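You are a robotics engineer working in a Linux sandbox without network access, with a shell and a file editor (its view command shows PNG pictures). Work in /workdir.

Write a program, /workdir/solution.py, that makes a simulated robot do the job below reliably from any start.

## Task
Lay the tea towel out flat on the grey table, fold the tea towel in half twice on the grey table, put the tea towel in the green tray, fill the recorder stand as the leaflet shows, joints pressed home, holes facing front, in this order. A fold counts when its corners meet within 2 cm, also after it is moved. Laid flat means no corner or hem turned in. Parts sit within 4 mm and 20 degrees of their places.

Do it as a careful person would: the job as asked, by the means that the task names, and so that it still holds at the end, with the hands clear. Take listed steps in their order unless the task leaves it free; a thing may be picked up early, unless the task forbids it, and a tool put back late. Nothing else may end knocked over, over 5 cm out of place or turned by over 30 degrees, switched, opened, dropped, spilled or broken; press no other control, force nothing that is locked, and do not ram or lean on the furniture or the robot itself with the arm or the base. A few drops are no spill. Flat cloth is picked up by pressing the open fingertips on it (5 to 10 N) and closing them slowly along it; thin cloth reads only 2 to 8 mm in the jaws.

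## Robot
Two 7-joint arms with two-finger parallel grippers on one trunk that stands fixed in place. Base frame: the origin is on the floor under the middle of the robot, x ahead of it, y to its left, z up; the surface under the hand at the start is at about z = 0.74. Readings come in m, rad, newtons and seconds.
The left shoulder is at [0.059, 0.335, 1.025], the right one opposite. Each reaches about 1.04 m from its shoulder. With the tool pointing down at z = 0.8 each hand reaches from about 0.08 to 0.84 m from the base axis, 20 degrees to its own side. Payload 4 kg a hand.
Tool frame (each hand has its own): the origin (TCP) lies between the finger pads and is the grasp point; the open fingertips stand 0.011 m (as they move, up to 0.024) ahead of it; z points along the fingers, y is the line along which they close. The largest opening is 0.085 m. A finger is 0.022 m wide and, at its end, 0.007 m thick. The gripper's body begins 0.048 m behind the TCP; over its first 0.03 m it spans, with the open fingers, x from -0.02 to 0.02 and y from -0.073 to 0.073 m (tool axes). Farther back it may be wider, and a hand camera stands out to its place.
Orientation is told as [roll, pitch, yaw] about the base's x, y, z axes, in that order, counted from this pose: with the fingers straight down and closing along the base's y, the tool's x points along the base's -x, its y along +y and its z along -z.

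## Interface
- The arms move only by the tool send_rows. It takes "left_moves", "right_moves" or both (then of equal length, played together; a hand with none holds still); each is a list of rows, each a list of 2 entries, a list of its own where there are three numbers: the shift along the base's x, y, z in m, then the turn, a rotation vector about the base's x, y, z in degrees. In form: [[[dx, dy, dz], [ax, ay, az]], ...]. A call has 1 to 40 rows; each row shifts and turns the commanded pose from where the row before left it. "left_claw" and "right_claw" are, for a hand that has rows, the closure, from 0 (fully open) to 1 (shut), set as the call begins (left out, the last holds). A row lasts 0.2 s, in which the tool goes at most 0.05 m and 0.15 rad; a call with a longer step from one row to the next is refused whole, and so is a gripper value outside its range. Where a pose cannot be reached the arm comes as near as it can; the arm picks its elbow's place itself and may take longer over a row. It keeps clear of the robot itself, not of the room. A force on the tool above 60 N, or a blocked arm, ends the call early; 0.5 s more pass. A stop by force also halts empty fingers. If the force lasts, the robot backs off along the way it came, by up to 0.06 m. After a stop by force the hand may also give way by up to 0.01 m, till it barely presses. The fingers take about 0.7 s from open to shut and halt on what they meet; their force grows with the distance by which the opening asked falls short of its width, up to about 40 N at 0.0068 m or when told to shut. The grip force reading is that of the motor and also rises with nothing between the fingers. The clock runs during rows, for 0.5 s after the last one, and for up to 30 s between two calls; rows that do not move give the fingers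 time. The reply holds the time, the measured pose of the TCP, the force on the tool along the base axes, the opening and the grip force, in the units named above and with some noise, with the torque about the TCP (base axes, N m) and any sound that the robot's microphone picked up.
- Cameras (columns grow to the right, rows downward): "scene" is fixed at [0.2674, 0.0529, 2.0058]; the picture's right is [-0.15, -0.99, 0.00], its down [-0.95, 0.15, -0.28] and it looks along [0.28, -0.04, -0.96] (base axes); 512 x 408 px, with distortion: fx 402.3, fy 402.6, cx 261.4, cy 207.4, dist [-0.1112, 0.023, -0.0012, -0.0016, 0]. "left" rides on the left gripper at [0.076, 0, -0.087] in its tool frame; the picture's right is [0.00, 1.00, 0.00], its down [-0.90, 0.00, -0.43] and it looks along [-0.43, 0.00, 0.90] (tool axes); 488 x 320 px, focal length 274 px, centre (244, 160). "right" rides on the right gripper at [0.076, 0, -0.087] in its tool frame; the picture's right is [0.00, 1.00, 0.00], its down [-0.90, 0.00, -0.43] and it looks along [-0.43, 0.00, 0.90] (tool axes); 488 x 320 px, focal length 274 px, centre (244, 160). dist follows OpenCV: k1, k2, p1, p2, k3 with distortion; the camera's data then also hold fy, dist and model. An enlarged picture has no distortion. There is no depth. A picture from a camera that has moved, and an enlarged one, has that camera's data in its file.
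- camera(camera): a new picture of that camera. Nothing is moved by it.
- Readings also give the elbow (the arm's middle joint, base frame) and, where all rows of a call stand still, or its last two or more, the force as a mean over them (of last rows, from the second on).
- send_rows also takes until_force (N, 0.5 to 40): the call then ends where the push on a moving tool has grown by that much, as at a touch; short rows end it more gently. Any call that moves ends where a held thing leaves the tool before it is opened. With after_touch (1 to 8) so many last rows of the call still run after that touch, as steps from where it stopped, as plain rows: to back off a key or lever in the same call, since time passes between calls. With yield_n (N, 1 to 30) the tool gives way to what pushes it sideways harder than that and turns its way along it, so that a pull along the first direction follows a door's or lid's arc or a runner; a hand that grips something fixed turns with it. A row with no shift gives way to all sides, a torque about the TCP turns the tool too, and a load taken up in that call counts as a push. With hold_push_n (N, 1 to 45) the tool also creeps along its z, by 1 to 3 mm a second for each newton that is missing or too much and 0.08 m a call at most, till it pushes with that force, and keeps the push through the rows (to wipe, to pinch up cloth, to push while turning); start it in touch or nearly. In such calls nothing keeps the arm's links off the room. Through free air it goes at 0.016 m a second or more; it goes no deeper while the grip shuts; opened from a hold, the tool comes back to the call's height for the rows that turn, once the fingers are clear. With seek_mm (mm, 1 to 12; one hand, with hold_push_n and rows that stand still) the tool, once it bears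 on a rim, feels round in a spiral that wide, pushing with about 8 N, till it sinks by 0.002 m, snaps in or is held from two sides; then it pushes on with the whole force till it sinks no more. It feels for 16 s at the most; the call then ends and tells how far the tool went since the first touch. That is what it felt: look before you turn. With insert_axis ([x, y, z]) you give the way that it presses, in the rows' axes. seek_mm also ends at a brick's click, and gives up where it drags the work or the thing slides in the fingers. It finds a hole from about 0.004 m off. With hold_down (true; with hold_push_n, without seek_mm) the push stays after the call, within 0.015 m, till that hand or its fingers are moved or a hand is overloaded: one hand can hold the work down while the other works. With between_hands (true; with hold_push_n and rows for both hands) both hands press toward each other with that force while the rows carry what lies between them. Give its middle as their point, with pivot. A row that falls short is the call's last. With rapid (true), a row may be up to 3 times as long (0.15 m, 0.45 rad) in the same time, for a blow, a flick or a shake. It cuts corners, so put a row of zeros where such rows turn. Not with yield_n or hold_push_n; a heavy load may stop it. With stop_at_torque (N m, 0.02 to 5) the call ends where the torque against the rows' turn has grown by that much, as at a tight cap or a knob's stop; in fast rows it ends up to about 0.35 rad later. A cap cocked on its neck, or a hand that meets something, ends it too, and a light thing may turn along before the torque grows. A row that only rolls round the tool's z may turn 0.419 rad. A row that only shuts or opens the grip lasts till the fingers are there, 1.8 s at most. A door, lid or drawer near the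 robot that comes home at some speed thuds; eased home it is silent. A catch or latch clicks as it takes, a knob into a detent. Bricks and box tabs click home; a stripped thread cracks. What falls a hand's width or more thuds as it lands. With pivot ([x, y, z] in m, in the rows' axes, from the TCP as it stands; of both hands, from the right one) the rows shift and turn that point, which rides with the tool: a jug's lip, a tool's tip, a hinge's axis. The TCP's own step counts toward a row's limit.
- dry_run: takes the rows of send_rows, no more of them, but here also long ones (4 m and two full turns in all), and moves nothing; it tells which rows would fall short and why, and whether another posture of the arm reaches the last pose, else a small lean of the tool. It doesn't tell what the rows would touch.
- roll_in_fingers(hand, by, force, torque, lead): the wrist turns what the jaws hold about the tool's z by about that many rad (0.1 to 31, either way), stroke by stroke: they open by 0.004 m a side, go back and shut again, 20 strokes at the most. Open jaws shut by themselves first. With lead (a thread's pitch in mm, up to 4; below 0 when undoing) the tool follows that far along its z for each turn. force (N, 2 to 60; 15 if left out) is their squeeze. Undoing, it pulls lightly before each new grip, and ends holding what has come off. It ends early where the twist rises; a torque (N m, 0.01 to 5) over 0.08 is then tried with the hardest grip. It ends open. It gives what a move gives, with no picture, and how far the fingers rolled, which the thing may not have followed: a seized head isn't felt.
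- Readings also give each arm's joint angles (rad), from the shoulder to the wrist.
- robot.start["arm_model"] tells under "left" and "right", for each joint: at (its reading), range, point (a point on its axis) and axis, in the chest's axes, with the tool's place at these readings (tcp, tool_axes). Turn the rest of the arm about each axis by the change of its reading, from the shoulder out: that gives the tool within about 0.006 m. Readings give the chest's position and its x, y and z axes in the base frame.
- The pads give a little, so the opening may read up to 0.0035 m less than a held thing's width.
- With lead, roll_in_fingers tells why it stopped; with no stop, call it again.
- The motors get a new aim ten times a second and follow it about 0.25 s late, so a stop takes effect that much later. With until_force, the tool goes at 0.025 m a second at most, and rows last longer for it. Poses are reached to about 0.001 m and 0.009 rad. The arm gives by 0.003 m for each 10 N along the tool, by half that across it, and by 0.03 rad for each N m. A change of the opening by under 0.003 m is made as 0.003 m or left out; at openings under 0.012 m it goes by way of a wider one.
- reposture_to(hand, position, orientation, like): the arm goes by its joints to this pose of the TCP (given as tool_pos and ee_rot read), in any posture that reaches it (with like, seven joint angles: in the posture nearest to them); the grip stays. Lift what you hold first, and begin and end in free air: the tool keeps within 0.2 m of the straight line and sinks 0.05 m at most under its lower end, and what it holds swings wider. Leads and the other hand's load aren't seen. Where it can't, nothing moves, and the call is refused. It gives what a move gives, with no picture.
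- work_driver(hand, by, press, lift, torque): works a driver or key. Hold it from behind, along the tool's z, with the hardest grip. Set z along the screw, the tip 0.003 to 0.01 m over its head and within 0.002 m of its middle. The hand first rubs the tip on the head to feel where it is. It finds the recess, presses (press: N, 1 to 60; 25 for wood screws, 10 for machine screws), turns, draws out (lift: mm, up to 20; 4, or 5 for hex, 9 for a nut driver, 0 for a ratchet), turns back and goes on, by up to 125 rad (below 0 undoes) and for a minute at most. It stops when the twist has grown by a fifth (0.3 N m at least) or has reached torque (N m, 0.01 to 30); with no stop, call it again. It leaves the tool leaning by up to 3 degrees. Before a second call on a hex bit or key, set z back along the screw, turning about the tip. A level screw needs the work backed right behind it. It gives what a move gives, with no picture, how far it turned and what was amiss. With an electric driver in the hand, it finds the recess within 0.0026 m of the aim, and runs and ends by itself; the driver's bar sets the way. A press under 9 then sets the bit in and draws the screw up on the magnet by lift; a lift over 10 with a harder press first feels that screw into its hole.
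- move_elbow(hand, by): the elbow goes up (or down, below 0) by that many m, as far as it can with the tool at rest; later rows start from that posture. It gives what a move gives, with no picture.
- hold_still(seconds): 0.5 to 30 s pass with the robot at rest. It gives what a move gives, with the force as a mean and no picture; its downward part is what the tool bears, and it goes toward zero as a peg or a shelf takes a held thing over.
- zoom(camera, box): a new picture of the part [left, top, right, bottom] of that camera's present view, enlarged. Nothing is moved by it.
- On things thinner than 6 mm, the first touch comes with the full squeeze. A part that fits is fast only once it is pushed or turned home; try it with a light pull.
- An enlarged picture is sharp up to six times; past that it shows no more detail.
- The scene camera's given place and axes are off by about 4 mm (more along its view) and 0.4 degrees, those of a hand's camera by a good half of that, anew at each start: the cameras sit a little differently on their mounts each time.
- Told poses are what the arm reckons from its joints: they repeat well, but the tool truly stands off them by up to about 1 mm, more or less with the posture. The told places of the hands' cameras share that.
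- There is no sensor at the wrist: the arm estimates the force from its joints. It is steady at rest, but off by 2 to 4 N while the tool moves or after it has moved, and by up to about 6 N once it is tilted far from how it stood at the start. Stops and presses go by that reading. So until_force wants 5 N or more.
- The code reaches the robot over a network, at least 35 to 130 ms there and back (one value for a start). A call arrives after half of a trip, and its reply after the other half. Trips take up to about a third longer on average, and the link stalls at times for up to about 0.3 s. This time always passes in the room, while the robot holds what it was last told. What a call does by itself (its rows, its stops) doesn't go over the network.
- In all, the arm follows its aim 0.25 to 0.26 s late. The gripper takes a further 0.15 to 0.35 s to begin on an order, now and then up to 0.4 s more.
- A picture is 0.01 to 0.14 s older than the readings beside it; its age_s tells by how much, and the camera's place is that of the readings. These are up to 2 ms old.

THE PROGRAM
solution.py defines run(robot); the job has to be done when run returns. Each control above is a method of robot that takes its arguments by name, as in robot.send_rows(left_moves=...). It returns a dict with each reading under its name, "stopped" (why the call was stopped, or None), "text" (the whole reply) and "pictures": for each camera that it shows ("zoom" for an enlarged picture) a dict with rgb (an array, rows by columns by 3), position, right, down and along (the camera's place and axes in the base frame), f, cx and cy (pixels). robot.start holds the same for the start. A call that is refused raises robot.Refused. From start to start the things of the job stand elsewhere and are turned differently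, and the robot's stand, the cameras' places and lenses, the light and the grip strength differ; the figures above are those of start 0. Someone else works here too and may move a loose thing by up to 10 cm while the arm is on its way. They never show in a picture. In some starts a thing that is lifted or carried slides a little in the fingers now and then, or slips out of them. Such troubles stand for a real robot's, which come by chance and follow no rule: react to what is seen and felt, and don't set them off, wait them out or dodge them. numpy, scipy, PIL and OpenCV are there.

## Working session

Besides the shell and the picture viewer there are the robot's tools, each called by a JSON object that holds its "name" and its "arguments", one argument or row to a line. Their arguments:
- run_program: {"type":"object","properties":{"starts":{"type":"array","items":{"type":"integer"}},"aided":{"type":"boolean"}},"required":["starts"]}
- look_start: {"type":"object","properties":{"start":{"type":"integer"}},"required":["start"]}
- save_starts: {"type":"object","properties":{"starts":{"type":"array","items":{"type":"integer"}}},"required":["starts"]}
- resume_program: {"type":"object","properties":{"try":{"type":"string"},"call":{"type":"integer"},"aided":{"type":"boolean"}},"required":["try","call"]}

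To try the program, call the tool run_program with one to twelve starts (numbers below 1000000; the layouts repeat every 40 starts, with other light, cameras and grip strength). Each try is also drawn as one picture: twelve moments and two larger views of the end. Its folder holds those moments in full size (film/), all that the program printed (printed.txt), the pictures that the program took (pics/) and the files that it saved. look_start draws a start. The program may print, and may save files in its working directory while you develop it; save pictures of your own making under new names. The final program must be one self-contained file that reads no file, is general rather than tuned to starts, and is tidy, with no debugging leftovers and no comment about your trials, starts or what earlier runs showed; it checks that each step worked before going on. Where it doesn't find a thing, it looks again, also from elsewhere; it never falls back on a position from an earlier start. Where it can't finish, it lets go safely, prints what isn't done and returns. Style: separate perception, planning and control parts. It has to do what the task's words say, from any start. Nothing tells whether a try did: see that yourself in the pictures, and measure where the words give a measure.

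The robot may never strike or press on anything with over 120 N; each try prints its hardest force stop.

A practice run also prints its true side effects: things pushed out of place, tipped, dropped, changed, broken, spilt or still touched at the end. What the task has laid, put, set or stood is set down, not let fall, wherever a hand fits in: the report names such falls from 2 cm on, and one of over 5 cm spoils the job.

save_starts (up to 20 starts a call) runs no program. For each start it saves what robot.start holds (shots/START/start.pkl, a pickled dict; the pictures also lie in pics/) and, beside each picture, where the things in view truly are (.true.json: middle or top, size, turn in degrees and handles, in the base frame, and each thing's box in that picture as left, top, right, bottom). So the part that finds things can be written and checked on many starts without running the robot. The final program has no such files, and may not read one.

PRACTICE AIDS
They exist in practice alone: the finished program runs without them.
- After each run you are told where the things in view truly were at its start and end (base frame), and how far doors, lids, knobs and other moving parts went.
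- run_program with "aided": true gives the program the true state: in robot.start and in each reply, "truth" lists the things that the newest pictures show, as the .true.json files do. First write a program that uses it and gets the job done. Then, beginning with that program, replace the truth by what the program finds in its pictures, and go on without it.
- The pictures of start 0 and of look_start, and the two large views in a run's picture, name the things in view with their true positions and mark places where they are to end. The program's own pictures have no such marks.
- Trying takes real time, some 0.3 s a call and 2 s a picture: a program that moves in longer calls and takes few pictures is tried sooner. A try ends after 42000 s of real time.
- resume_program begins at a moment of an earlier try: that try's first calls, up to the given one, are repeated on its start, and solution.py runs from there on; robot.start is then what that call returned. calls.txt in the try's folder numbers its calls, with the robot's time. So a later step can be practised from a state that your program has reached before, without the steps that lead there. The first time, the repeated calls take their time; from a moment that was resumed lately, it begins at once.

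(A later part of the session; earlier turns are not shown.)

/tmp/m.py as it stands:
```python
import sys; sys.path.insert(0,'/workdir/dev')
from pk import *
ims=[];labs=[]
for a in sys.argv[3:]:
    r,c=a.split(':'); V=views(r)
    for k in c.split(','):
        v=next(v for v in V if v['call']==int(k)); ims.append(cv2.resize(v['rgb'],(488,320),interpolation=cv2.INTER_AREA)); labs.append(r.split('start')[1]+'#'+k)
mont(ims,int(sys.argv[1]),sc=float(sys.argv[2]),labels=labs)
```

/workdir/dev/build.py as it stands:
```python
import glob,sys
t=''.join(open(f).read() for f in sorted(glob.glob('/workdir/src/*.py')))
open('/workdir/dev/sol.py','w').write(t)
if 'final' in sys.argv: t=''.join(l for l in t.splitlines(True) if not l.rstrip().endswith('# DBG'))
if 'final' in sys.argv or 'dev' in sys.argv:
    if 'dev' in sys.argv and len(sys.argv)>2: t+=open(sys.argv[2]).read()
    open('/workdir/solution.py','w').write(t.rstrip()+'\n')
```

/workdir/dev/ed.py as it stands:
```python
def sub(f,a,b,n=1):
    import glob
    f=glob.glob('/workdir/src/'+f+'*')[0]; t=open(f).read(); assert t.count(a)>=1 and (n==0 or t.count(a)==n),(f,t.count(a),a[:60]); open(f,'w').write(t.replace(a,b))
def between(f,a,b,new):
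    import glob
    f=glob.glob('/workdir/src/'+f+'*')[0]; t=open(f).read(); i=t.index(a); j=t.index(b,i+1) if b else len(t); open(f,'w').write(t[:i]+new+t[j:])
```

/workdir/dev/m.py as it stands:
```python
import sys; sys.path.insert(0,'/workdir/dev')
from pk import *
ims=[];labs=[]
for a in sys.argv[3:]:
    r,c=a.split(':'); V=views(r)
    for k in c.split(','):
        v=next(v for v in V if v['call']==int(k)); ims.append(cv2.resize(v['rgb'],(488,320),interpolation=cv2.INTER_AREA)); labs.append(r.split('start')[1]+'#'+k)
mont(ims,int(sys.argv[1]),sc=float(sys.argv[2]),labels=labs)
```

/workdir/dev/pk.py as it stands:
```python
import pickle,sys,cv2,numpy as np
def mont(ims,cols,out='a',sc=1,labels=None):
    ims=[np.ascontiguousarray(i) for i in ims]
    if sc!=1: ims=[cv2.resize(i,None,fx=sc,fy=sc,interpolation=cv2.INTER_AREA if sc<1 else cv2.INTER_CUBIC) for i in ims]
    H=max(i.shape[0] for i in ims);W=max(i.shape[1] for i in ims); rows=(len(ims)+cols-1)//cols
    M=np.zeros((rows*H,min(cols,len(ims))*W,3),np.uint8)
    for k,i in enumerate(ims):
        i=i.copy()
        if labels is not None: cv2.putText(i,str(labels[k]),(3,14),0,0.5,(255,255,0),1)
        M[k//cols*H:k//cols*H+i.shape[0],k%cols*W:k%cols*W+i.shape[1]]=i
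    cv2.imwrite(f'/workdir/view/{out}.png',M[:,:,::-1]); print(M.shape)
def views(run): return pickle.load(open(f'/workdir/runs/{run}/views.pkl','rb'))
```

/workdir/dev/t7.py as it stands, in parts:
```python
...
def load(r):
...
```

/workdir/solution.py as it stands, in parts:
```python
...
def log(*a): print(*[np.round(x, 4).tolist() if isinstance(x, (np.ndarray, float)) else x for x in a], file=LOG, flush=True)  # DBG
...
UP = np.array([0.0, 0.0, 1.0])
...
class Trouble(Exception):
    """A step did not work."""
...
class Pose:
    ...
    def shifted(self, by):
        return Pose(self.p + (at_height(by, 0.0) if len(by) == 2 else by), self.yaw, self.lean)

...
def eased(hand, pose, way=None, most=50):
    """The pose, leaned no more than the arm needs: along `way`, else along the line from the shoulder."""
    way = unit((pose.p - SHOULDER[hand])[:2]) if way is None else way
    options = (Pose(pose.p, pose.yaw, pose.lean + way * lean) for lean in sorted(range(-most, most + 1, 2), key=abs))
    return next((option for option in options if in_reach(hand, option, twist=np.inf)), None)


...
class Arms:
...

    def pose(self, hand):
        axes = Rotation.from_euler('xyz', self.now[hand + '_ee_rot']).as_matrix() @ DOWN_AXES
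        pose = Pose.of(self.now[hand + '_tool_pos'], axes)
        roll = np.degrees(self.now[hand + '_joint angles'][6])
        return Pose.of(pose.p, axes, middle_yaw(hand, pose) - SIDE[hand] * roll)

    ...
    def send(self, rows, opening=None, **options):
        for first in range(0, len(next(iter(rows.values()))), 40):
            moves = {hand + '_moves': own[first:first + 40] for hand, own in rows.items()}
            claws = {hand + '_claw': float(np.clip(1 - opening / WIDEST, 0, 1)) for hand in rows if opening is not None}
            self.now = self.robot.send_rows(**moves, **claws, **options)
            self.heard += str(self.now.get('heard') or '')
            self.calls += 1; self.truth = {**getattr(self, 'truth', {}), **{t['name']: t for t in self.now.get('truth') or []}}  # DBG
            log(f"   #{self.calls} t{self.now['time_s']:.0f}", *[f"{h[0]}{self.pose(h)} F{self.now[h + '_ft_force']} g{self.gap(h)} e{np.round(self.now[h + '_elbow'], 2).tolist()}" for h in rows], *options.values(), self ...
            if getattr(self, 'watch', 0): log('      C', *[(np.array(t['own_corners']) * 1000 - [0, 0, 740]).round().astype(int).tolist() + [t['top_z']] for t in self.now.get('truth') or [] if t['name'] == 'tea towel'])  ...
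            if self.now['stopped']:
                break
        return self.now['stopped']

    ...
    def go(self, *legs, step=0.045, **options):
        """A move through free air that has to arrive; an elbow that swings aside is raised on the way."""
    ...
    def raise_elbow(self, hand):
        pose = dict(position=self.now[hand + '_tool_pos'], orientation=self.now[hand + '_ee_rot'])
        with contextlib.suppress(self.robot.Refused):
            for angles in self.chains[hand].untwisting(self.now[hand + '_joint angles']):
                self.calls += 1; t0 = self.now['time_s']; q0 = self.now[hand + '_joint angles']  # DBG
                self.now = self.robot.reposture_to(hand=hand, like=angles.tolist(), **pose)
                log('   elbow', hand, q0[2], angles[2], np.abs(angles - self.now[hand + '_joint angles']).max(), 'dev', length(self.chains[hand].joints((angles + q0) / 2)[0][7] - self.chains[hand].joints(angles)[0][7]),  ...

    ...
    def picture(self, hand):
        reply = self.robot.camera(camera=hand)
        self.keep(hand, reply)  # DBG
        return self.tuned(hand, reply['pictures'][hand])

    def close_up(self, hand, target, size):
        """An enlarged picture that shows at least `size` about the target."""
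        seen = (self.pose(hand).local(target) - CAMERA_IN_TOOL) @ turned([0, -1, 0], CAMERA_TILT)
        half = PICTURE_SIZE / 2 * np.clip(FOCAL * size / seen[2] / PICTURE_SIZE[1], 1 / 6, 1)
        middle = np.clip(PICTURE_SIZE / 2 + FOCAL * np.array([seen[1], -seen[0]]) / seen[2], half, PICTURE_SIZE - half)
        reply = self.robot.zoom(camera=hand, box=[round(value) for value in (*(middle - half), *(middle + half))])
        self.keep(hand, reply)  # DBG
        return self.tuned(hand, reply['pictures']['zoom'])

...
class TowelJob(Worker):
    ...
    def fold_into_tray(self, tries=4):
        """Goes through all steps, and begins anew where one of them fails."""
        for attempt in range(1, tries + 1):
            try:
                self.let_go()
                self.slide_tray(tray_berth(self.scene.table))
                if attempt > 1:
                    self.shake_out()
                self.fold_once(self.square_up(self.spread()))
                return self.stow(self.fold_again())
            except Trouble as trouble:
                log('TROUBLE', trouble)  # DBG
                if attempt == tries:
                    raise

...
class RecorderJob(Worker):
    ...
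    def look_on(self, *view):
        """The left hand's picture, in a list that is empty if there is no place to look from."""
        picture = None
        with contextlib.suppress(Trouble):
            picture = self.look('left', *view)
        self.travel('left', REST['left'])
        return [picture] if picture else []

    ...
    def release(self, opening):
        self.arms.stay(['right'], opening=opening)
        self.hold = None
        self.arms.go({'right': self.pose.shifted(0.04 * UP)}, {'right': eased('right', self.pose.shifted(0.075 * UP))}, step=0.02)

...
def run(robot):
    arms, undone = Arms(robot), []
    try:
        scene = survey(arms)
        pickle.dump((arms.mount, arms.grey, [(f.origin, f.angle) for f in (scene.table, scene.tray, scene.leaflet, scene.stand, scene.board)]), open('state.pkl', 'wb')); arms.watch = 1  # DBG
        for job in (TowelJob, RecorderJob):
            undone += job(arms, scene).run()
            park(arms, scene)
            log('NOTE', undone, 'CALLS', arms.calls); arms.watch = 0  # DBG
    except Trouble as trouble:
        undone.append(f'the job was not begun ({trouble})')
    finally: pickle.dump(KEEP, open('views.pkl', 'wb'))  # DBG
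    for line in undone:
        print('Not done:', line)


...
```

```bash
cd /workdir && python - <<'E'
import sys; sys.path.insert(0,'dev')
from ed import *
sub('70','''    def pose(self, hand):
        axes''','''    def call(self, control, **arguments):
        try:
            return control(**arguments)
        except self.robot.Refused as refusal:
            raise Trouble(f'the robot refused: {refusal}') from refusal

    def pose(self, hand):
        axes''')
sub('70','self.robot.send_rows(**moves','self.call(self.robot.send_rows, **moves')
sub('70','contextlib.suppress(self.robot.Refused)','contextlib.suppress(Trouble)')
sub('70','self.robot.reposture_to(hand','self.call(self.robot.reposture_to, hand')
sub('70','self.robot.camera(camera=hand)','self.call(self.robot.camera, camera=hand)')
sub('70','self.robot.zoom(camera=hand','self.call(self.robot.zoom, camera=hand')
sub('90','''        self.arms.go({'right': self.pose.shifted(0.04 * UP)}, {'right': eased('right', self.pose.shifted(0.075 * UP))}, step=0.02)''','''        way = [self.pose.shifted(0.04 * UP), eased('right', self.pose.shifted(0.075 * UP))]
        self.arms.go(*({'right': pose} for pose in way if pose), step=0.02)''')
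sub('99','''        undone.append(f'the job was not begun ({trouble})')
''','''        undone.append(f'the job was not begun ({trouble})')
    except Exception: import traceback; log(traceback.format_exc())  # DBG
''')
sub('80','''        for attempt in range(1, tries + 1):
''','''        tries = 2  # DBG
        for attempt in range(1, tries + 1):
''')
E
python dev/build.py dev && python -m py_compile solution.py && cat dev/ts.py dev/rs.py
```

```text
"""summary of towel runs: ts.py PREFIX"""
import sys,glob,re
for d in sorted(sum((glob.glob(f'/workdir/runs/{p}*') for p in sys.argv[1:]),[])):
    print('==',d.split('/')[-1]); n='';g=[];line=''
    L=open(d+'/log.txt').read().splitlines()
    f=lambda s:re.sub(r'(?<!\d)0\.','.',re.sub(r'np.float64\((.*?)\)',r'\1',s)).replace(', ',',')
    for i,l in enumerate(L):
        s=l.strip()
        if s.startswith('#'):
            n=s.split()[0]; G=[round(1000*float(x),1) for x in re.findall(r' g(-?[.\d]+)',s)]
            if max(G)<14 and max(G)>.6 and (not g or len(G)!=len(g[-1]) or max(abs(a-b) for a,b in zip(G,g[-1]))>.6): g.append(G)
        elif s.startswith('SEE'):
            a=re.findall(r'[.\d]+',s); t=L[i+1] if L[i+1:] and L[i+1].startswith('TRUE') else ''
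            print(' ',n,('gaps '+f(str(g))[1:-1]+' ') if g else '','A',round(float(a[0])/.1139,2),*([[round(1000*float(x)) for x in a[1:]]] if float(a[5])<.04 else []),f(t).replace('TRUE ','').replace('03 12 01 23 02 13 ','')); g=[]
        elif s.startswith(('HEM','TROUBLE','NOTE','Trouble','SHORT')) or 'Error' in s or 'Trouble:' in s: print('   ',f(s)[:200])
    print('  end',n,g)
# one line per part of a recorder log
import sys,re,glob
for r in sys.argv[1:]:
  for f in sorted(glob.glob(f'/workdir/runs/{r}*/log.txt')):
    print('\n==',f.split('/')[-2],end=''); tb=False
    for l in open(f):
        l=l.rstrip(); n=lambda p:(re.search(p,l) or [0,'?'])[1]
        if tb or l.startswith('Traceback'): tb=True; print('\n'+l[:110] if 'File' in l or l[:1]!=' ' else '',end=''); continue
        s=''
        if l.startswith('FIT'): w=re.findall(r"'(\w+)'",l); s='\n'+w[1][0]+w[0][0]+':'
        elif l.startswith('inspect'): s='i'+n(r'\] ([\d.]{1,4})')
        elif l.startswith('plan'): s='' if 'seats=True' in l else 'REGRIP' if 'Transfer' in l else 'NOPLAN'
        elif l.startswith('hover'): s='h'+n(r'hover ([\d.]{1,4})')
        elif l.startswith('in hand'): v=eval(n(r'(\[.*?\])')); s=f'H({v[0]*1e3:.0f},{v[2]*1e3:.0f})'+n(r'\] ([\d.]{1,4})')
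        elif l.startswith('stand F'): s='s'+n(r'\)\) ([\d.]{1,4})')
        elif l.startswith('short'): s=f'd{float(l.split()[1])*1e3:.0f}'
        elif l.startswith('seated'): s='S'+n(r'\] (-?[\d.e-]+) \[')+' '+n(r'\d \[([\d.]{1,4})')+' '+n(r"'T', (.*)\)").replace(', ',' ')+' want'+n(r'front (\S+)\]')
        elif l.startswith(('TROUBLE','SHORT','PRESS','RESULT')): s=l[:170]
        elif l.startswith('   #'): s=' '.join(re.findall('snap|thud|leant|blocked|left the',l)); last=l
        if s: print(s.replace('0.','.'),end=' ')
    print(last[:16])
```

{"name": "run_program", "arguments": {
  "starts": [49,65],
  "aided": true
}}

```text
start 49: the program ran to its end; ended at 2092 s after 1017 calls; force stops 0; side effects: none; picture: runs/090_start49/film.png
truly, at the start (base frame, m): tea towel middle [0.536, 0.098, 0.762], its own corners [[0.444, 0.037, 0.75], [0.486, 0.097, 0.741], [0.679, 0.073, 0.741], [0.475, 0.19, 0.741]], 24% lying open; grey table top [0.594, 0.045, 0.74], turned -94.0 degrees; towel tray top [0.505, 0.41, 0.744], turned -123.0 degrees; recorder stand middle [0.486, -0.129, 0.765], turned -83.0 degrees; cleaning rod middle [0.602, -0.411, 0.855], turned -91.0 degrees; cream foot joint middle [0.409, -0.345, 0.781], turned -91.0 degrees; red foot joint middle [0.352, -0.394, 0.781], turned 139.0 degrees; blue foot joint middle [0.345, -0.344, 0.781], turned -91.0 degrees; cream middle joint middle [0.471, -0.415, 0.835], turned -91.0 degrees; cream head joint middle [0.537, -0.348, 0.811], turned -91.0 degrees; red middle joint middle [0.535, -0.416, 0.835], turned -91.0 degrees; red head joint middle [0.473, -0.347, 0.811], turned -91.0 degrees; blue middle joint middle [0.601, -0.35, 0.835], turned -91.0 degrees; blue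 head joint middle [0.407, -0.413, 0.811], turned -91.0 degrees; drying board middle [0.472, -0.381, 0.759], turned -91.0 degrees; leaflet middle [0.762, -0.326, 0.873], turned -90.0 degrees
truly, at the end (base frame, m): tea towel middle [0.467, 0.166, 0.747], its own corners [[0.386, 0.242, 0.741], [0.318, 0.047, 0.758], [0.682, 0.079, 0.751], [0.564, 0.219, 0.741]], 63% lying open; grey table top [0.594, 0.045, 0.74], turned -94.0 degrees; towel tray top [0.506, 0.41, 0.744], turned -123.0 degrees; recorder stand middle [0.486, -0.129, 0.765], turned -83.0 degrees; cleaning rod middle [0.601, -0.108, 0.861], turned -91.0 degrees; cream foot joint middle [0.382, -0.142, 0.787], turned -90.0 degrees; red foot joint middle [0.456, -0.133, 0.787], turned -87.0 degrees; blue foot joint middle [0.53, -0.123, 0.787], turned -87.0 degrees; cream middle joint middle [0.382, -0.142, 0.888], turned -89.0 degrees; cream head joint middle [0.382, -0.142, 1.019], turned -83.0 degrees; red middle joint middle [0.456, -0.133, 0.888], turned -86.0 degrees; red head joint middle [0.456, -0.133, 1.019], turned -83.0 degrees; blue middle joint middle [0.53, -0.123, 0.888], turned -83.0 degrees; blue head joint middle [0.53, -0.123, 1.019], turned -85.0 degrees; drying board middle [0.472, -0.381, 0.759], turned -91.0 degrees; green tray middle [0.506, 0.41, 0.755], turned -123.0 degrees
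Not done: the towel does not lie folded in the tray (the towel does not lie flat)

start 65: the program ran to its end; ended at 1558 s after 745 calls; force stops 0; side effects: none; picture: runs/090_start65/film.png
truly, at the start (base frame, m): tea towel middle [0.573, 0.159, 0.758], its own corners [[0.469, 0.091, 0.741], [0.55, 0.147, 0.741], [0.727, 0.188, 0.741], [0.507, 0.22, 0.741]], 30% lying open; grey table top [0.568, 0.114, 0.74], turned -84.0 degrees; towel tray top [0.467, 0.432, 0.744], turned -72.0 degrees; recorder stand middle [0.536, -0.023, 0.765], turned -61.0 degrees; cleaning rod middle [0.618, -0.34, 0.855], turned -96.0 degrees; cream foot joint middle [0.431, -0.258, 0.781], turned -96.0 degrees; red foot joint middle [0.36, -0.319, 0.781], turned -96.0 degrees; blue foot joint middle [0.367, -0.251, 0.781], turned -96.0 degrees; cream middle joint middle [0.487, -0.332, 0.835], turned -96.0 degrees; cream head joint middle [0.558, -0.271, 0.811], turned -96.0 degrees; red middle joint middle [0.551, -0.339, 0.835], turned -96.0 degrees; red head joint middle [0.494, -0.264, 0.811], turned -96.0 degrees; blue middle joint middle [0.622, -0.278, 0.835], turned -96.0 degrees; blue head joint middle [0.424, -0.325, 0.811], turned -96.0 degrees; drying board middle [0.491, -0.298, 0.759], turned -96.0 degrees; green tray middle [0.467, 0.432, 0.755], turned -72.0 degrees
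truly, at the end (base frame, m): tea towel middle [0.379, 0.231, 0.742], its own corners [[0.584, 0.124, 0.743], [0.503, 0.307, 0.741], [0.203, 0.358, 0.719], [0.244, 0.098, 0.696]], 66% lying open; grey table top [0.568, 0.114, 0.74], turned -84.0 degrees; towel tray top [0.467, 0.431, 0.744], turned -73.0 degrees; recorder stand middle [0.538, -0.025, 0.765], turned -62.0 degrees; cleaning rod middle [0.644, 0.03, 0.861], turned -97.0 degrees; cream foot joint middle [0.446, -0.074, 0.787], turned -62.0 degrees; red foot joint middle [0.511, -0.039, 0.787], turned -61.0 degrees; blue foot joint middle [0.578, -0.004, 0.787], turned -63.0 degrees; cream middle joint middle [0.446, -0.073, 0.888], turned -63.0 degrees; cream head joint middle [0.446, -0.073, 1.019], turned -63.0 degrees; red middle joint middle [0.511, -0.039, 0.888], turned -64.0 degrees; red head joint middle [0.511, -0.039, 1.019], turned -63.0 degrees; blue middle joint middle [0.578, -0.004, 0.888], turned -63.0 degrees; blue head joint middle [0.577, -0.004, 1.019], turned -63.0 degrees; green tray middle [0.467, 0.431, 0.755], turned -73.0 degrees; drying board middle [0.491, -0.298, 0.759], turned -96.0 degrees
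Not done: the towel does not lie folded in the tray (the towel does not lie flat)
```

```bash
cd /workdir; python dev/ts.py 090
```

```text
== 090_start49
  #37 gaps [2.7]  A 0.23 [152, 220, 183, 118, 34, 65] open .24 top .812 [156,194,73,235,237,93]
    HEM 1 None True x .3 65 [(-35,.72),(125,.87)] False off [0,1]
  #48  A 0.29 open .31 top .795 [304,154,69,287,162,235]
    HEM 1 straightened True x .33 0 [(232,.86),(107,.57)] True off [0,2]
  #76 gaps [10.7,10.0],[2.5,2.7],[10.5,10.0]  A 0.79 [223, 389, 258, 359, 32, 10] open .81 top .773 [394,296,261,261,432,426]
    HEM 1 laid left x .36 -8 [(221,.87),(69,.27)] True off [2,3]
  #88  A 0.89 [272, 392, 242, 387, 17, 24] open .9 top .773 [392,357,259,287,477,447]
    HEM 1 smoothed True x .43 -2 [(221,.87),(112,.66)] True off [2,0]
  #99  A 0.81 [271, 354, 248, 352, 22, 24] open .82 top .773 [354,331,259,289,456,419]
    HEM 1 straightened True x .39 3 [(225,.86),(131,.8)] True off [3,1]
  #130 gaps [10.5,10.0],[2.7,3.2],[10.7,10.5]  A 0.86 [265, 396, 257, 350, 20, 24] open .87 top .772 [396,350,261,273,466,449]
    HEM 1 laid True x .38 -1 [(217,.86),(136,.52)] True off [2,0]
  #141  A 0.91 [280, 394, 246, 382, 15, 12] open .91 top .772 [397,371,259,289,488,453]
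    HEM 1 smoothed True x .41 -1 [(218,.87),(129,.72)] True off [1,2]
  #155  A 0.83 [271, 362, 248, 359, 18, 20] open .84 top .772 [361,350,259,288,468,427]
    HEM 1 straightened True x .39 2 [(223,.85),(131,.62)] True off [2,1]
  #183 gaps [6.0,10.5],[2.5,3.2],[10.5,10.5]  A 0.86 [267, 390, 255, 354, 22, 20] open .86 top .772 [395,345,261,278,466,447]
    HEM 1 laid True x .38 0 [(218,.86),(133,.56)] True off [3,1]
  #197  A 0.89 [276, 391, 248, 376, 14, 8] open .89 top .772 [395,368,262,285,484,452]
    HEM 1 smoothed True x .41 0 [(221,.86),(132,.74)] True off [2,1]
  #208  A 0.83 [271, 359, 249, 356, 19, 18] open .83 top .772 [360,345,262,290,465,428]
    HEM 1 straightened True x .39 3 [(225,.87),(136,.58)] True off [2,1]
  #239 gaps [11.2,8.8],[2.7,3.2],[10.5,10.0]  A 0.86 [269, 395, 254, 352, 20, 26] open .86 top .772 [396,349,260,276,466,449]
    HEM 1 laid True x .38 1 [(221,.86),(144,.67)] True off [3,1]
  #250  A 0.9 [278, 393, 248, 380, 15, 6] open .9 top .772 [395,369,261,290,485,454]
    HEM 1 smoothed True x .42 0 [(221,.87),(128,.74)] True off [3,0]
  #264  A 0.83 [270, 359, 249, 355, 19, 16] open .83 top .772 [358,345,261,290,464,426]
    HEM 1 straightened True x .39 3 [(225,.85),(131,.58)] True off [2,1]
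  #292 gaps [6.5,10.5],[2.5,3.5],[10.5,6.7]  A 0.86 [269, 396, 256, 350, 17, 25] open .86 top .772 [395,343,259,276,460,449]
    HEM 1 laid True x .38 0 [(221,.86),(141,.55)] True off [3,4]
  #306  A 0.9 [279, 394, 248, 378, 16, 9] open .9 top .772 [395,364,260,290,481,454]
    HEM 1 smoothed True x .41 0 [(223,.88),(128,.72)] True off [2,2]
  #317  A 0.83 [273, 360, 248, 354, 18, 16] open .83 top .772 [362,343,260,289,462,429]
    HEM 1 straightened True x .39 3 [(224,.87),(135,.55)] True off [2,2]
  #348 gaps [7.3,10.5],[2.5,4.0],[10.5,10.7]  A 0.85 [267, 398, 257, 346, 17, 31] open .86 top .772 [394,318,259,281,441,448]
    HEM 1 laid True x .36 -5 [(221,.84),(106,.05)] True off [3,2]
  #361  A 0.86 [274, 388, 251, 358, 22, 23] open .88 top .772 [393,344,257,291,467,449]
    HEM -1 smoothed True x .05 11 [(-39,.88),(51,.8)] True off [1,14]
  #377  A 0.9 [279, 389, 244, 382, 13, 23] open .89 top .759 [388,371,246,294,482,447]
    HEM -1 straightened right x .03 0 [(-43,.83),(43,.76)] True off [2,13]
    TROUBLE the towel does not lie flat
  #410 gaps [10.5,6.7],[2.7,2.0],[10.0,10.5]  A 0.91 [297, 396, 253, 361, 35, 47] open .89 top .769 [387,345,199,293,482,386]
  #435 gaps [10.0],[2.5],[10.5]  A 0.63 [238, 390, 244, 236, 29, 40] open .63 top .784 [391,211,178,161,304,356]
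    HEM 1 None left x .28 -61 [(177,.81),(100,.4)] False off [2,112]
  #444  A 0.5 [236, 294, 213, 218, 28, 46] open .51 top .777 [278,174,168,156,254,290]
    HEM 1 shifted True x .2 -28 [(221,.81),(105,.5)] True off [3,129]
  #458  A 0.67 open .67 top .768 [364,214,179,164,279,364]
    HEM 1 straightened True x .28 2 [(241,.77),(142,.51)] True off [2,129]
  #488 gaps [10.5,10.0],[2.7,2.7],[10.7,10.0]  A 0.58 [239, 375, 207, 244, 26, 54] open .58 top .77 [387,204,177,187,230,391]
    HEM 1 laid True x .36 -8 [(230,.78),(128,.33)] True off [3,150]
  #502  A 0.6 [252, 370, 220, 236, 29, 55] open .61 top .767 [385,206,184,188,227,394]
    HEM -1 smoothed right x .16 42 [(-5,.87),(56,.68)] True off [0,13]
  #511  A 0.64 [223, 362, 260, 259, 34, 41] open .64 top .777 [380,228,254,174,222,384]
    HEM -1 shifted True x .12 33 [(-16,.86),(72,.72)] True off [1,14]
  #522  A 0.62 [262, 337, 268, 242, 19, 144] open .63 top .77 [338,247,260,198,178,438]
    HEM -1 straightened left x .09 3 [(-39,.82),(37,.58)] True off [3,9]
  #550 gaps [10.0,6.5],[2.0,2.7],[1.3,2.5],[10.5,10.7]  A 0.73 [267, 255, 258, 381, 17, 40] open .73 top .762 [161,367,242,276,313,383]
    HEM -1 laid True x .07 -17 [(-49,.77),(27,.8)] True off [92,10]
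  #561  A 0.75 [265, 278, 268, 372, 29, 60] open .76 top .76 [179,359,237,256,328,375]
    HEM -1 smoothed right x .02 1 [(-28,.69),(41,.72)] True off [84,16]
  #572  A 0.63 [220, 251, 258, 346, 29, 14] open .63 top .765 [157,333,228,200,315,310]
    HEM -1 shifted right x .08 2 [(-29,.72),(53,.7)] True off [83,14]
  #586  A 0.76 [257, 276, 274, 386, 33, 67] open .77 top .76 [179,368,237,237,328,369]
    HEM -1 pulled right x .03 9 [(-20,.72),(54,.71)] True off [84,13]
  #614 gaps [9.5,10.0],[7.5,2.7],[4.0,2.7],[10.0,10.5]  A 0.6 [186, 270, 247, 375, 22, 29] open .61 top .769 [193,371,207,153,313,329]
    HEM -1 laid right x .06 0 [(-38,.61),(46,.72)] True off [66,11]
  #623  A 0.6 [185, 279, 242, 369, 22, 14] open .61 top .769 [196,370,204,154,320,324]
    HEM -1 smoothed right x .03 -4 [(-48,.7),(44,.67)] True off [63,13]
  #634  A 0.6 [186, 281, 240, 365, 26, 10] open .61 top .769 [203,351,188,153,318,313]
    HEM -1 shifted right x .09 -3 [(-42,.52),(58,.72)] True off [73,9]
  #645  A 0.77 [260, 299, 266, 384, 35, 58] open .78 top .767 [205,372,203,239,328,373]
    HEM -1 pulled right x .05 7 [(-26,.56),(54,.73)] True off [85,11]
  #675 gaps [9.5,10.0],[4.0,2.7],[10.0,10.5]  A 0.68 [221, 284, 254, 381, 24, 54] open .68 top .775 [203,370,206,203,313,368]
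    HEM -1 laid right x .07 -1 [(-41,.68),(53,.63)] True off [83,2]
  #684  A 0.68 [224, 285, 250, 376, 23, 32] open .68 top .776 [203,365,203,203,320,358]
    HEM -1 smoothed right x .03 -5 [(-44,.64),(45,.66)] True off [81,8]
  #695  A 0.67 [239, 287, 253, 341, 39, 24] open .68 top .764 [183,320,204,236,319,334]
    HEM -1 shifted right x .08 -1 [(-37,.57),(51,.7)] True off [82,13]
  #706  A 0.77 [261, 294, 268, 384, 34, 62] open .78 top .764 [203,370,213,246,328,380]
    HEM -1 pulled right x .04 5 [(-27,.64),(52,.69)] True off [83,10]
  #736 gaps [10.7,6.5],[4.5,2.5],[10.5,10.0]  A 0.7 [233, 289, 251, 378, 31, 31] open .7 top .77 [192,366,207,215,331,346]
    HEM -1 laid right x .05 4 [(-29,.63),(48,.72)] True off [76,11]
    TROUBLE the towel does not lie flat
    NOTE ['the towel does not lie folded in the tray (the towel does not lie flat)'] CALLS 758
    NOTE ['the towel does not lie folded in the tray (the towel does not lie flat)'] CALLS 1017
  end #1017 [[2.7], [12.7]]
== 090_start65
  #37 gaps [2.9]  A 0.29 [144, 192, 153, 269, 28, 33] open .3 top .802 [134,181,98,222,275,84]
    HEM 1 None True x .38 75 [(-4,.39),(152,.86)] False off [5,1]
  #50  A 0.33 [232, 150, 342, 139, 36, 44] open .34 top .796 [343,96,109,284,176,251]
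    HEM 1 straightened True x .34 -1 [(244,.67),(114,.35)] True off [3,5]
  #82 gaps [11.5,10.8],[3.2,4.0],[10.4,10.4]  A 0.76 [224, 366, 245, 366, 32, 12] open .77 top .772 [360,336,252,257,454,405]
    HEM 1 laid right x .35 -4 [(227,.43),(117,.58)] True off [11,2]
  #93  A 0.98 [285, 387, 290, 385, 17, 13] open .97 top .753 [366,381,291,288,489,454]
    HEM -1 smoothed True x .04 -5 [(-45,.89),(46,.84)] True off [1,1]
  #104  A 0.99 [285, 393, 293, 382, 8, 2] open .98 top .754 [387,379,294,293,489,476]
    NOTE ledge [[268,4],[-29,2],[-36,-190],[261,-191]] CALLS 130
  #129 gaps [9.7,11.2],[2.2,3.2],[2.9]  A 0.48 [194, 285, 192, 286, 22, 14] open .49 top .764 [8,13,291,283,290,284]
  #151 gaps [10.1],[2.2],[1.4,2.9]  A 0.22 [196, 131, 199, 124, 4, 6] open .24 top .772 [6,21,9,20,22,8]
    TROUBLE the corners do not meet
  #156  A 0.22 [194, 129, 198, 123, 4, 6] open .24 top .772 [6,21,9,20,22,8]
  #182 gaps [7.9],[2.5],[10.4]  A 0.35 [113, 306, 154, 292, 34, 40] open .41 top .768 [226,288,119,143,349,200]
    HEM 1 None right x .24 15 [(242,-1.26),(94,.85)] False off [53,4]
  #191  A 0.3 [109, 275, 139, 282, 35, 50] open .36 top .77 [193,249,117,146,317,158]
    HEM 1 shifted right x .12 51 [(-37,.18),(100,.87)] False off [17,4]
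  #204  A 0.35 [110, 325, 153, 314, 25, 100] open .41 top .769 [228,319,112,184,405,162]
    HEM 1 pulled right x .24 17 [(220,-1.22),(109,.86)] False off [57,2]
  #213  A 0.28 [124, 270, 128, 269, 18, 81] open .34 top .77 [199,272,106,170,347,150]
    HEM 1 shifted left x .11 99 [(53,.82),(209,-.09)] False off [59,105]
  #226  A 0.37 open .4 top .774 [258,291,116,172,404,167]
    HEM 1 pulled right x .32 -29 [(180,-1.16),(61,.85)] False off [53,2]
  #240  A 0.43 [372, 171, 375, 147, 19, 171] open .45 top .766 [276,379,116,197,471,198]
    HEM 1 pulled left x .29 27 [(-17,.59),(165,-.34)] False off [6,53]
  #251  A 0.3 [251, 171, 202, 134, 26, 42] open .32 top .811 [234,180,114,42,264,163]
    HEM 1 shifted right x .36 30 [(-25,.55),(134,.58)] True off [4,67]
  #263  A 0.31 [271, 166, 194, 142, 24, 14] open .31 top .795 [234,209,120,62,292,159]
    HEM 1 pulled right x .3 33 [(-38,.54),(225,.51)] True off [3,86]
  #295 gaps [13.0,12.2],[3.6,4.0],[10.8,10.8]  A 0.37 [303, 173, 219, 154, 37, 20] open .39 top .786 [288,256,160,58,337,229]
    HEM 1 laid right x .26 94 [(-45,-.19),(200,.28)] False off [44,9]
  #304  A 0.39 open .41 top .783 [305,255,109,61,351,219]
    HEM 1 smoothed right x .37 88 [(-79,.41),(219,.41)] False off [49,14]
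  #313  A 0.39 open .42 top .774 [327,277,140,121,318,261]
    HEM 1 shifted right x .26 28 [(253,.81),(159,.63)] True off [31,13]
  #328  A 0.4 [211, 238, 124, 310, 16, 55] open .43 top .765 [343,277,161,116,347,269]
    HEM 1 pulled right x .27 9 [(237,.32),(141,.56)] True off [53,10]
  #357 gaps [10.4,9.7],[6.5,2.9],[3.6,2.9],[6.5,10.4]  A 0.69 [225, 376, 232, 308, 16, 37] open .71 top .769 [335,384,192,211,440,378]
    HEM 1 laid right x .34 -10 [(227,.38),(130,.82)] True off [50,2]
  #368  A 0.78 [237, 391, 223, 381, 15, 17] open .77 top .768 [383,384,184,204,444,415]
    HEM 1 smoothed right x .42 -4 [(231,.83),(137,.84)] True off [35,0]
  #377  A 0.6 [228, 313, 224, 287, 11, 2] open .62 top .768 [301,328,185,206,400,338]
    HEM 1 shifted right x .29 -5 [(231,.84),(135,.85)] True off [34,3]
  #388  A 0.73 [274, 323, 237, 326, 28, 16] open .74 top .761 [334,314,222,216,422,358]
    HEM 1 pulled right x .32 1 [(232,.38),(142,.88)] True off [47,2]
  #420 gaps [8.6,9.7],[2.5,2.5],[10.4,10.4]  A 0.76 [266, 363, 230, 336, 36, 7] open .77 top .763 [349,329,205,220,443,351]
    HEM 1 laid right x .34 -5 [(230,.76),(135,.84)] True off [53,3]
  #429  A 0.83 open .82 top .763 [385,337,207,208,451,378]
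    HEM 1 smoothed right x .42 1 [(235,.81),(140,.85)] True off [59,2]
  #438  A 0.64 [263, 287, 244, 291, 35, 13] open .65 top .761 [300,275,206,215,397,311]
    HEM 1 shifted right x .29 0 [(233,.81),(139,.85)] True off [57,3]
  #450  A 0.72 [277, 306, 242, 326, 38, 9] open .73 top .759 [325,287,219,215,415,329]
    HEM 1 pulled right x .31 3 [(235,.83),(143,.86)] True off [53,1]
    TROUBLE the towel does not lie flat
    NOTE ['the towel does not lie folded in the tray (the towel does not lie flat)'] CALLS 495
    NOTE ['the towel does not lie folded in the tray (the towel does not lie flat)'] CALLS 745
  end #745 [[10.4, 8.3], [2.9, 2.5], [10.8, 10.1], [3.2], [13.0]]
```

```bash
cd /workdir && python - <<'E'
import pickle
for r in ('090_start49','090_start65'):
    K=pickle.load(open(f'/workdir/runs/{r}/views.pkl','rb'))
    print([(k['call'],k['hand'][0]) for k in K if 30<k['call']<160])
E
```

```text
[(36, 'l'), (38, 'l'), (40, 'l'), (49, 'l'), (51, 'l'), (65, 's'), (77, 'l'), (79, 'l'), (89, 'l'), (91, 'l'), (100, 'l'), (102, 'l'), (119, 's'), (131, 'l'), (133, 'l'), (142, 'l'), (144, 'l'), (156, 'l'), (158, 'l')]
[(36, 'l'), (38, 'l'), (40, 'l'), (51, 'l'), (57, 'l'), (71, 's'), (83, 'l'), (85, 'l'), (92, 'l'), (94, 'l'), (96, 'l'), (105, 'l'), (115, 'l'), (116, 'r'), (130, 'l'), (133, 'l'), (135, 'l'), (140, 'l'), (142, 'l'), (143, 'r'), (152, 'l'), (155, 'l'), (157, 'l')]
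```

```bash
cd /workdir && python dev/m.py 4 0.85 090_start49:38,49,77,79,89,91,100,131 090_start65:38,51,83,94,105,130,133,135,140,142,143,152
```

```text
(1360, 1660, 3)
```

View /workdir/view/a.png

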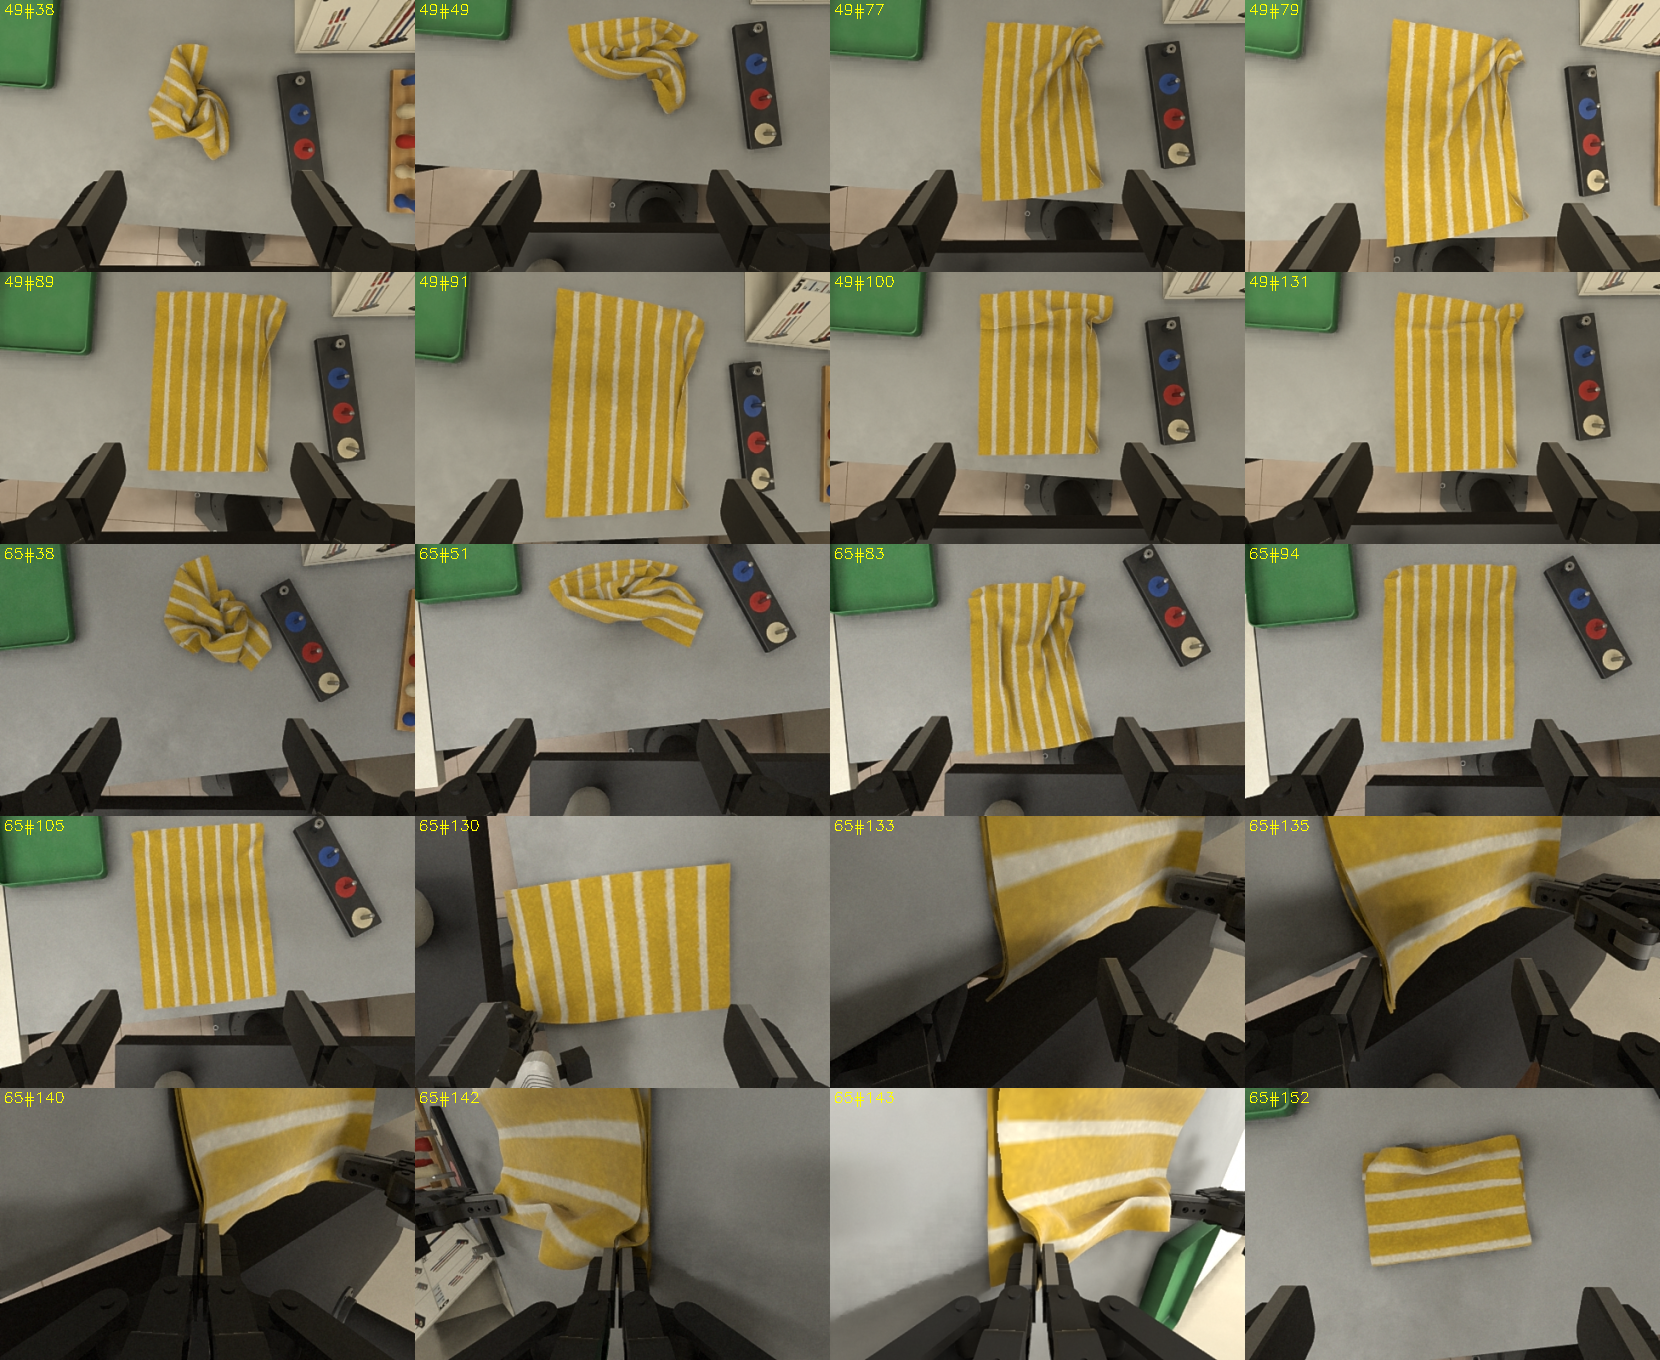

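```bash
cd /workdir && cat > dev/z.py <<'E'
"""z.py cols scale RUN:call:x0,y0,x1,y1(fractions) ..."""
import sys; sys.path.insert(0,'/workdir/dev')
from pk import *
ims=[];labs=[];C={}
for a in sys.argv[3:]:
    r,c,b=a.split(':'); V=C.setdefault(r,None) or views(r); C[r]=V; b=eval(b)
    for k in c.split(','):
        v=next(v for v in V if v['call']==int(k)); H,W=v['rgb'].shape[:2]; im=v['rgb'][int(b[1]*H):int(b[3]*H),int(b[0]*W):int(b[2]*W)]
        ims.append(cv2.resize(im,None,fx=640/im.shape[0],fy=640/im.shape[0],interpolation=cv2.INTER_CUBIC)[:640]); labs.append(r.split('start')[1]+'#'+k)
mont(ims,int(sys.argv[1]),sc=float(sys.argv[2]),labels=labs)
E
python dev/z.py 5 1.0 090_start49:77,79,89,91,133:.5,.03,.8,.92; grep -A1 -E "^   #(4[1-9]|5[0-9]|6[0-9]|7[0-6]|8[0-8]) " runs/090_start49/log.txt | sed -E 's/ e\[[^]]*\]//g; s/ F\[[^]]*\]//g; s/0\././g; s/, /,/g' | awk '/#/{printf "%s", $0; next} /C/{print}' | cut -c1-230 | sed -n '8,40p'
```

```text
(640, 1640, 3)
   #48 t103 l<[.3482,.1608,1.1512] y180 l26@-0> g.0853        C [[439,38,12],[478,95,1],[596,-4,6],[619,283,1],.795]
   #50 t104 l<[.3482,.2719,1.1274] y184 l30@-30> g.0853        C [[439,38,12],[478,95,1],[596,-4,6],[619,283,1],.795]
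   #52 t110 l<[.5923,.2907,.8449] y142 l0@109> g.0525        C [[439,38,12],[478,95,1],[596,-4,6],[619,283,1],.795]
   #53 t116 r<[.5855,.0402,.8452] y197 l0@-141> g.0525        C [[439,38,12],[478,95,1],[596,-4,6],[619,283,1],.795]
   #54 t118 l<[.5909,.2479,.7651] y142 l0@142> g.0525 r<[.5862,.0411,.7653] y197 l0@-163> g.0525        C [[439,39,11],[478,95,1],[598,-3,5],[614,281,1],.794]
   #55 t119 l<[.5922,.2477,.7618] y142 l0@7> g.0527 r<[.5862,.0411,.7639] y197 l1@94> g.0525 8        C [[439,39,11],[478,95,1],[597,-2,1],[614,281,1],.794]
   #56 t120 l<[.5904,.2442,.7635] y142 l0@-16> g.0405 r<[.5849,.0477,.7657] y197 l1@84> g.04 8        C [[440,39,11],[480,95,1],[594,6,1],[609,272,1],.795]
   #57 t121 l<[.5876,.2404,.7648] y142 l0@1> g.0305 r<[.5836,.0523,.7664] y197 l1@74> g.0305 8        C [[440,39,11],[480,94,1],[587,15,1],[603,265,1],.795]
   #58 t122 l<[.5845,.2365,.7655] y142 l0@1> g.0208 r<[.5823,.0569,.7674] y197 l0@84> g.0208 8        C [[440,40,11],[481,94,1],[581,25,1],[597,257,1],.795]
   #59 t124 l<[.5813,.2321,.766] y143 l0@1> g.0107 r<[.5815,.0609,.768] y197 l0@33> g.01 8        C [[440,39,11],[480,94,1],[577,35,1],[590,249,1],.795]
   #60 t125 l<[.5776,.2281,.7656] y142 l0@7> g.0025 r<[.58,.0645,.7671] y197 l1@34> g.0027 8        C [[440,39,10],[478,95,1],[571,44,1],[584,241,1],.793]
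   #61 t127 l<[.5741,.2266,.8114] y142 l0@-173> g.0025 r<[.5767,.0652,.8124] y197 l0@62> g.0027        C [[440,39,10],[477,96,1],[565,52,32],[580,238,34],.813]
   #62 t132 l<[.2668,.2508,1.1621] y131 l4@-46> g.0025 r<[.2559,.0862,1.161] y221 l4@37> g.0027        C [[219,294,56],[204,57,80],[249,79,376],[277,259,384],1.159]
   #63 t133 l<[.2676,.2507,1.1619] y131 l4@-47> g.0025 r<[.2557,.0859,1.1612] y221 l4@41> g.0027        C [[236,297,54],[230,46,76],[249,79,376],[277,259,384],1.159]
   #66 t139 l<[.6179,.2243,.7684] y131 l4@-49> g.0025 r<[.6075,.0627,.7703] y221 l4@41> g.0027        C [[269,285,-2],[311,27,33],[588,66,1],[632,236,1],.773]
   #67 t140 l<[.6189,.2238,.7666] y131 l4@-47> g.0025 r<[.6077,.0628,.7692] y221 l4@40> g.0027 6        C [[270,286,-3],[311,28,33],[588,66,1],[633,235,1],.773]
   #68 t142 l<[.6229,.2264,.7665] y131 l4@-43> g.0105 r<[.61,.0588,.7672] y221 l4@40> g.01 6        C [[271,286,-2],[312,28,33],[590,63,0],[640,239,1],.773]
   #69 t143 l<[.6261,.2291,.7663] y131 l4@-47> g.0205 r<[.6141,.0558,.7662] y221 l4@43> g.0213 6        C [[271,286,-2],[312,28,33],[590,63,0],[647,245,1],.773]
   #70 t144 l<[.63,.2327,.7654] y131 l4@-44> g.0312 r<[.6176,.0522,.7655] y221 l4@40> g.0312 6        C [[272,285,0],[314,28,33],[595,57,0],[655,254,1],.773]
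   #71 t145 l<[.6342,.2363,.7643] y131 l4@-46> g.0415 r<[.6213,.0479,.7637] y221 l4@43> g.042 6        C [[275,283,1],[319,26,33],[605,38,1],[663,261,1],.773]
   #72 t146 l<[.6377,.2405,.7623] y131 l4@-46> g.0525 r<[.6243,.0434,.7622] y221 l4@38> g.0525 6        C [[277,282,1],[321,25,33],[612,17,1],[670,269,1],.773]
   #73 t148 l<[.6343,.2436,.8218] y131 l4@-46> g.0525 r<[.6204,.04,.8185] y221 l4@37> g.052        C [[276,281,1],[321,25,33],[615,12,1],[670,268,3],.773]
   #74 t150 l<[.635,.2904,.8218] y131 l4@-46> g.0525        C [[276,281,1],[321,25,33],[615,12,1],[670,268,3],.773]
   #75 t155 r<[.4195,-.3704,1.0996] y180 l0@74> g.052        C [[276,281,1],[321,25,33],[615,12,1],[670,268,3],.773]
   #76 t159 l<[.3923,.1572,1.1512] y180 l26@-1> g.0853        C [[276,281,1],[321,25,33],[615,12,1],[670,268,3],.773]
   #80 t163 l<[.4436,.24,1.1363] y183 l22@-30> g.0665        C [[276,281,1],[321,25,33],[615,12,1],[670,268,3],.773]
   #83 t170 l<[.597,.1506,.8427] y180 l1@119> g.0665        C [[276,281,1],[321,25,33],[615,12,1],[670,268,3],.773]
   #84 t172 l<[.5958,.1508,.7618] y180 l0@0> g.0665        C [[276,281,1],[321,25,33],[621,13,1],[671,271,3],.773]
   #85 t173 l<[.5962,.1505,.7584] y180 l0@0> g.0668 6        C [[276,281,1],[321,25,33],[623,13,1],[671,272,3],.773]
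   #86 t175 l<[.6509,.1403,.7583] y180 l0@-0> g.0668 6        C [[332,288,1],[343,31,33],[695,-22,1],[724,264,2],.773]
   #87 t176 l<[.6498,.1414,.8134] y180 l0@180> g.0665        C [[332,288,1],[343,31,33],[695,-22,1],[724,264,2],.773]
   #88 t180 l<[.4395,.1538,1.1507] y180 l25@1> g.0853        C [[332,288,1],[343,31,33],[695,-22,1],[724,264,2],.773]
```

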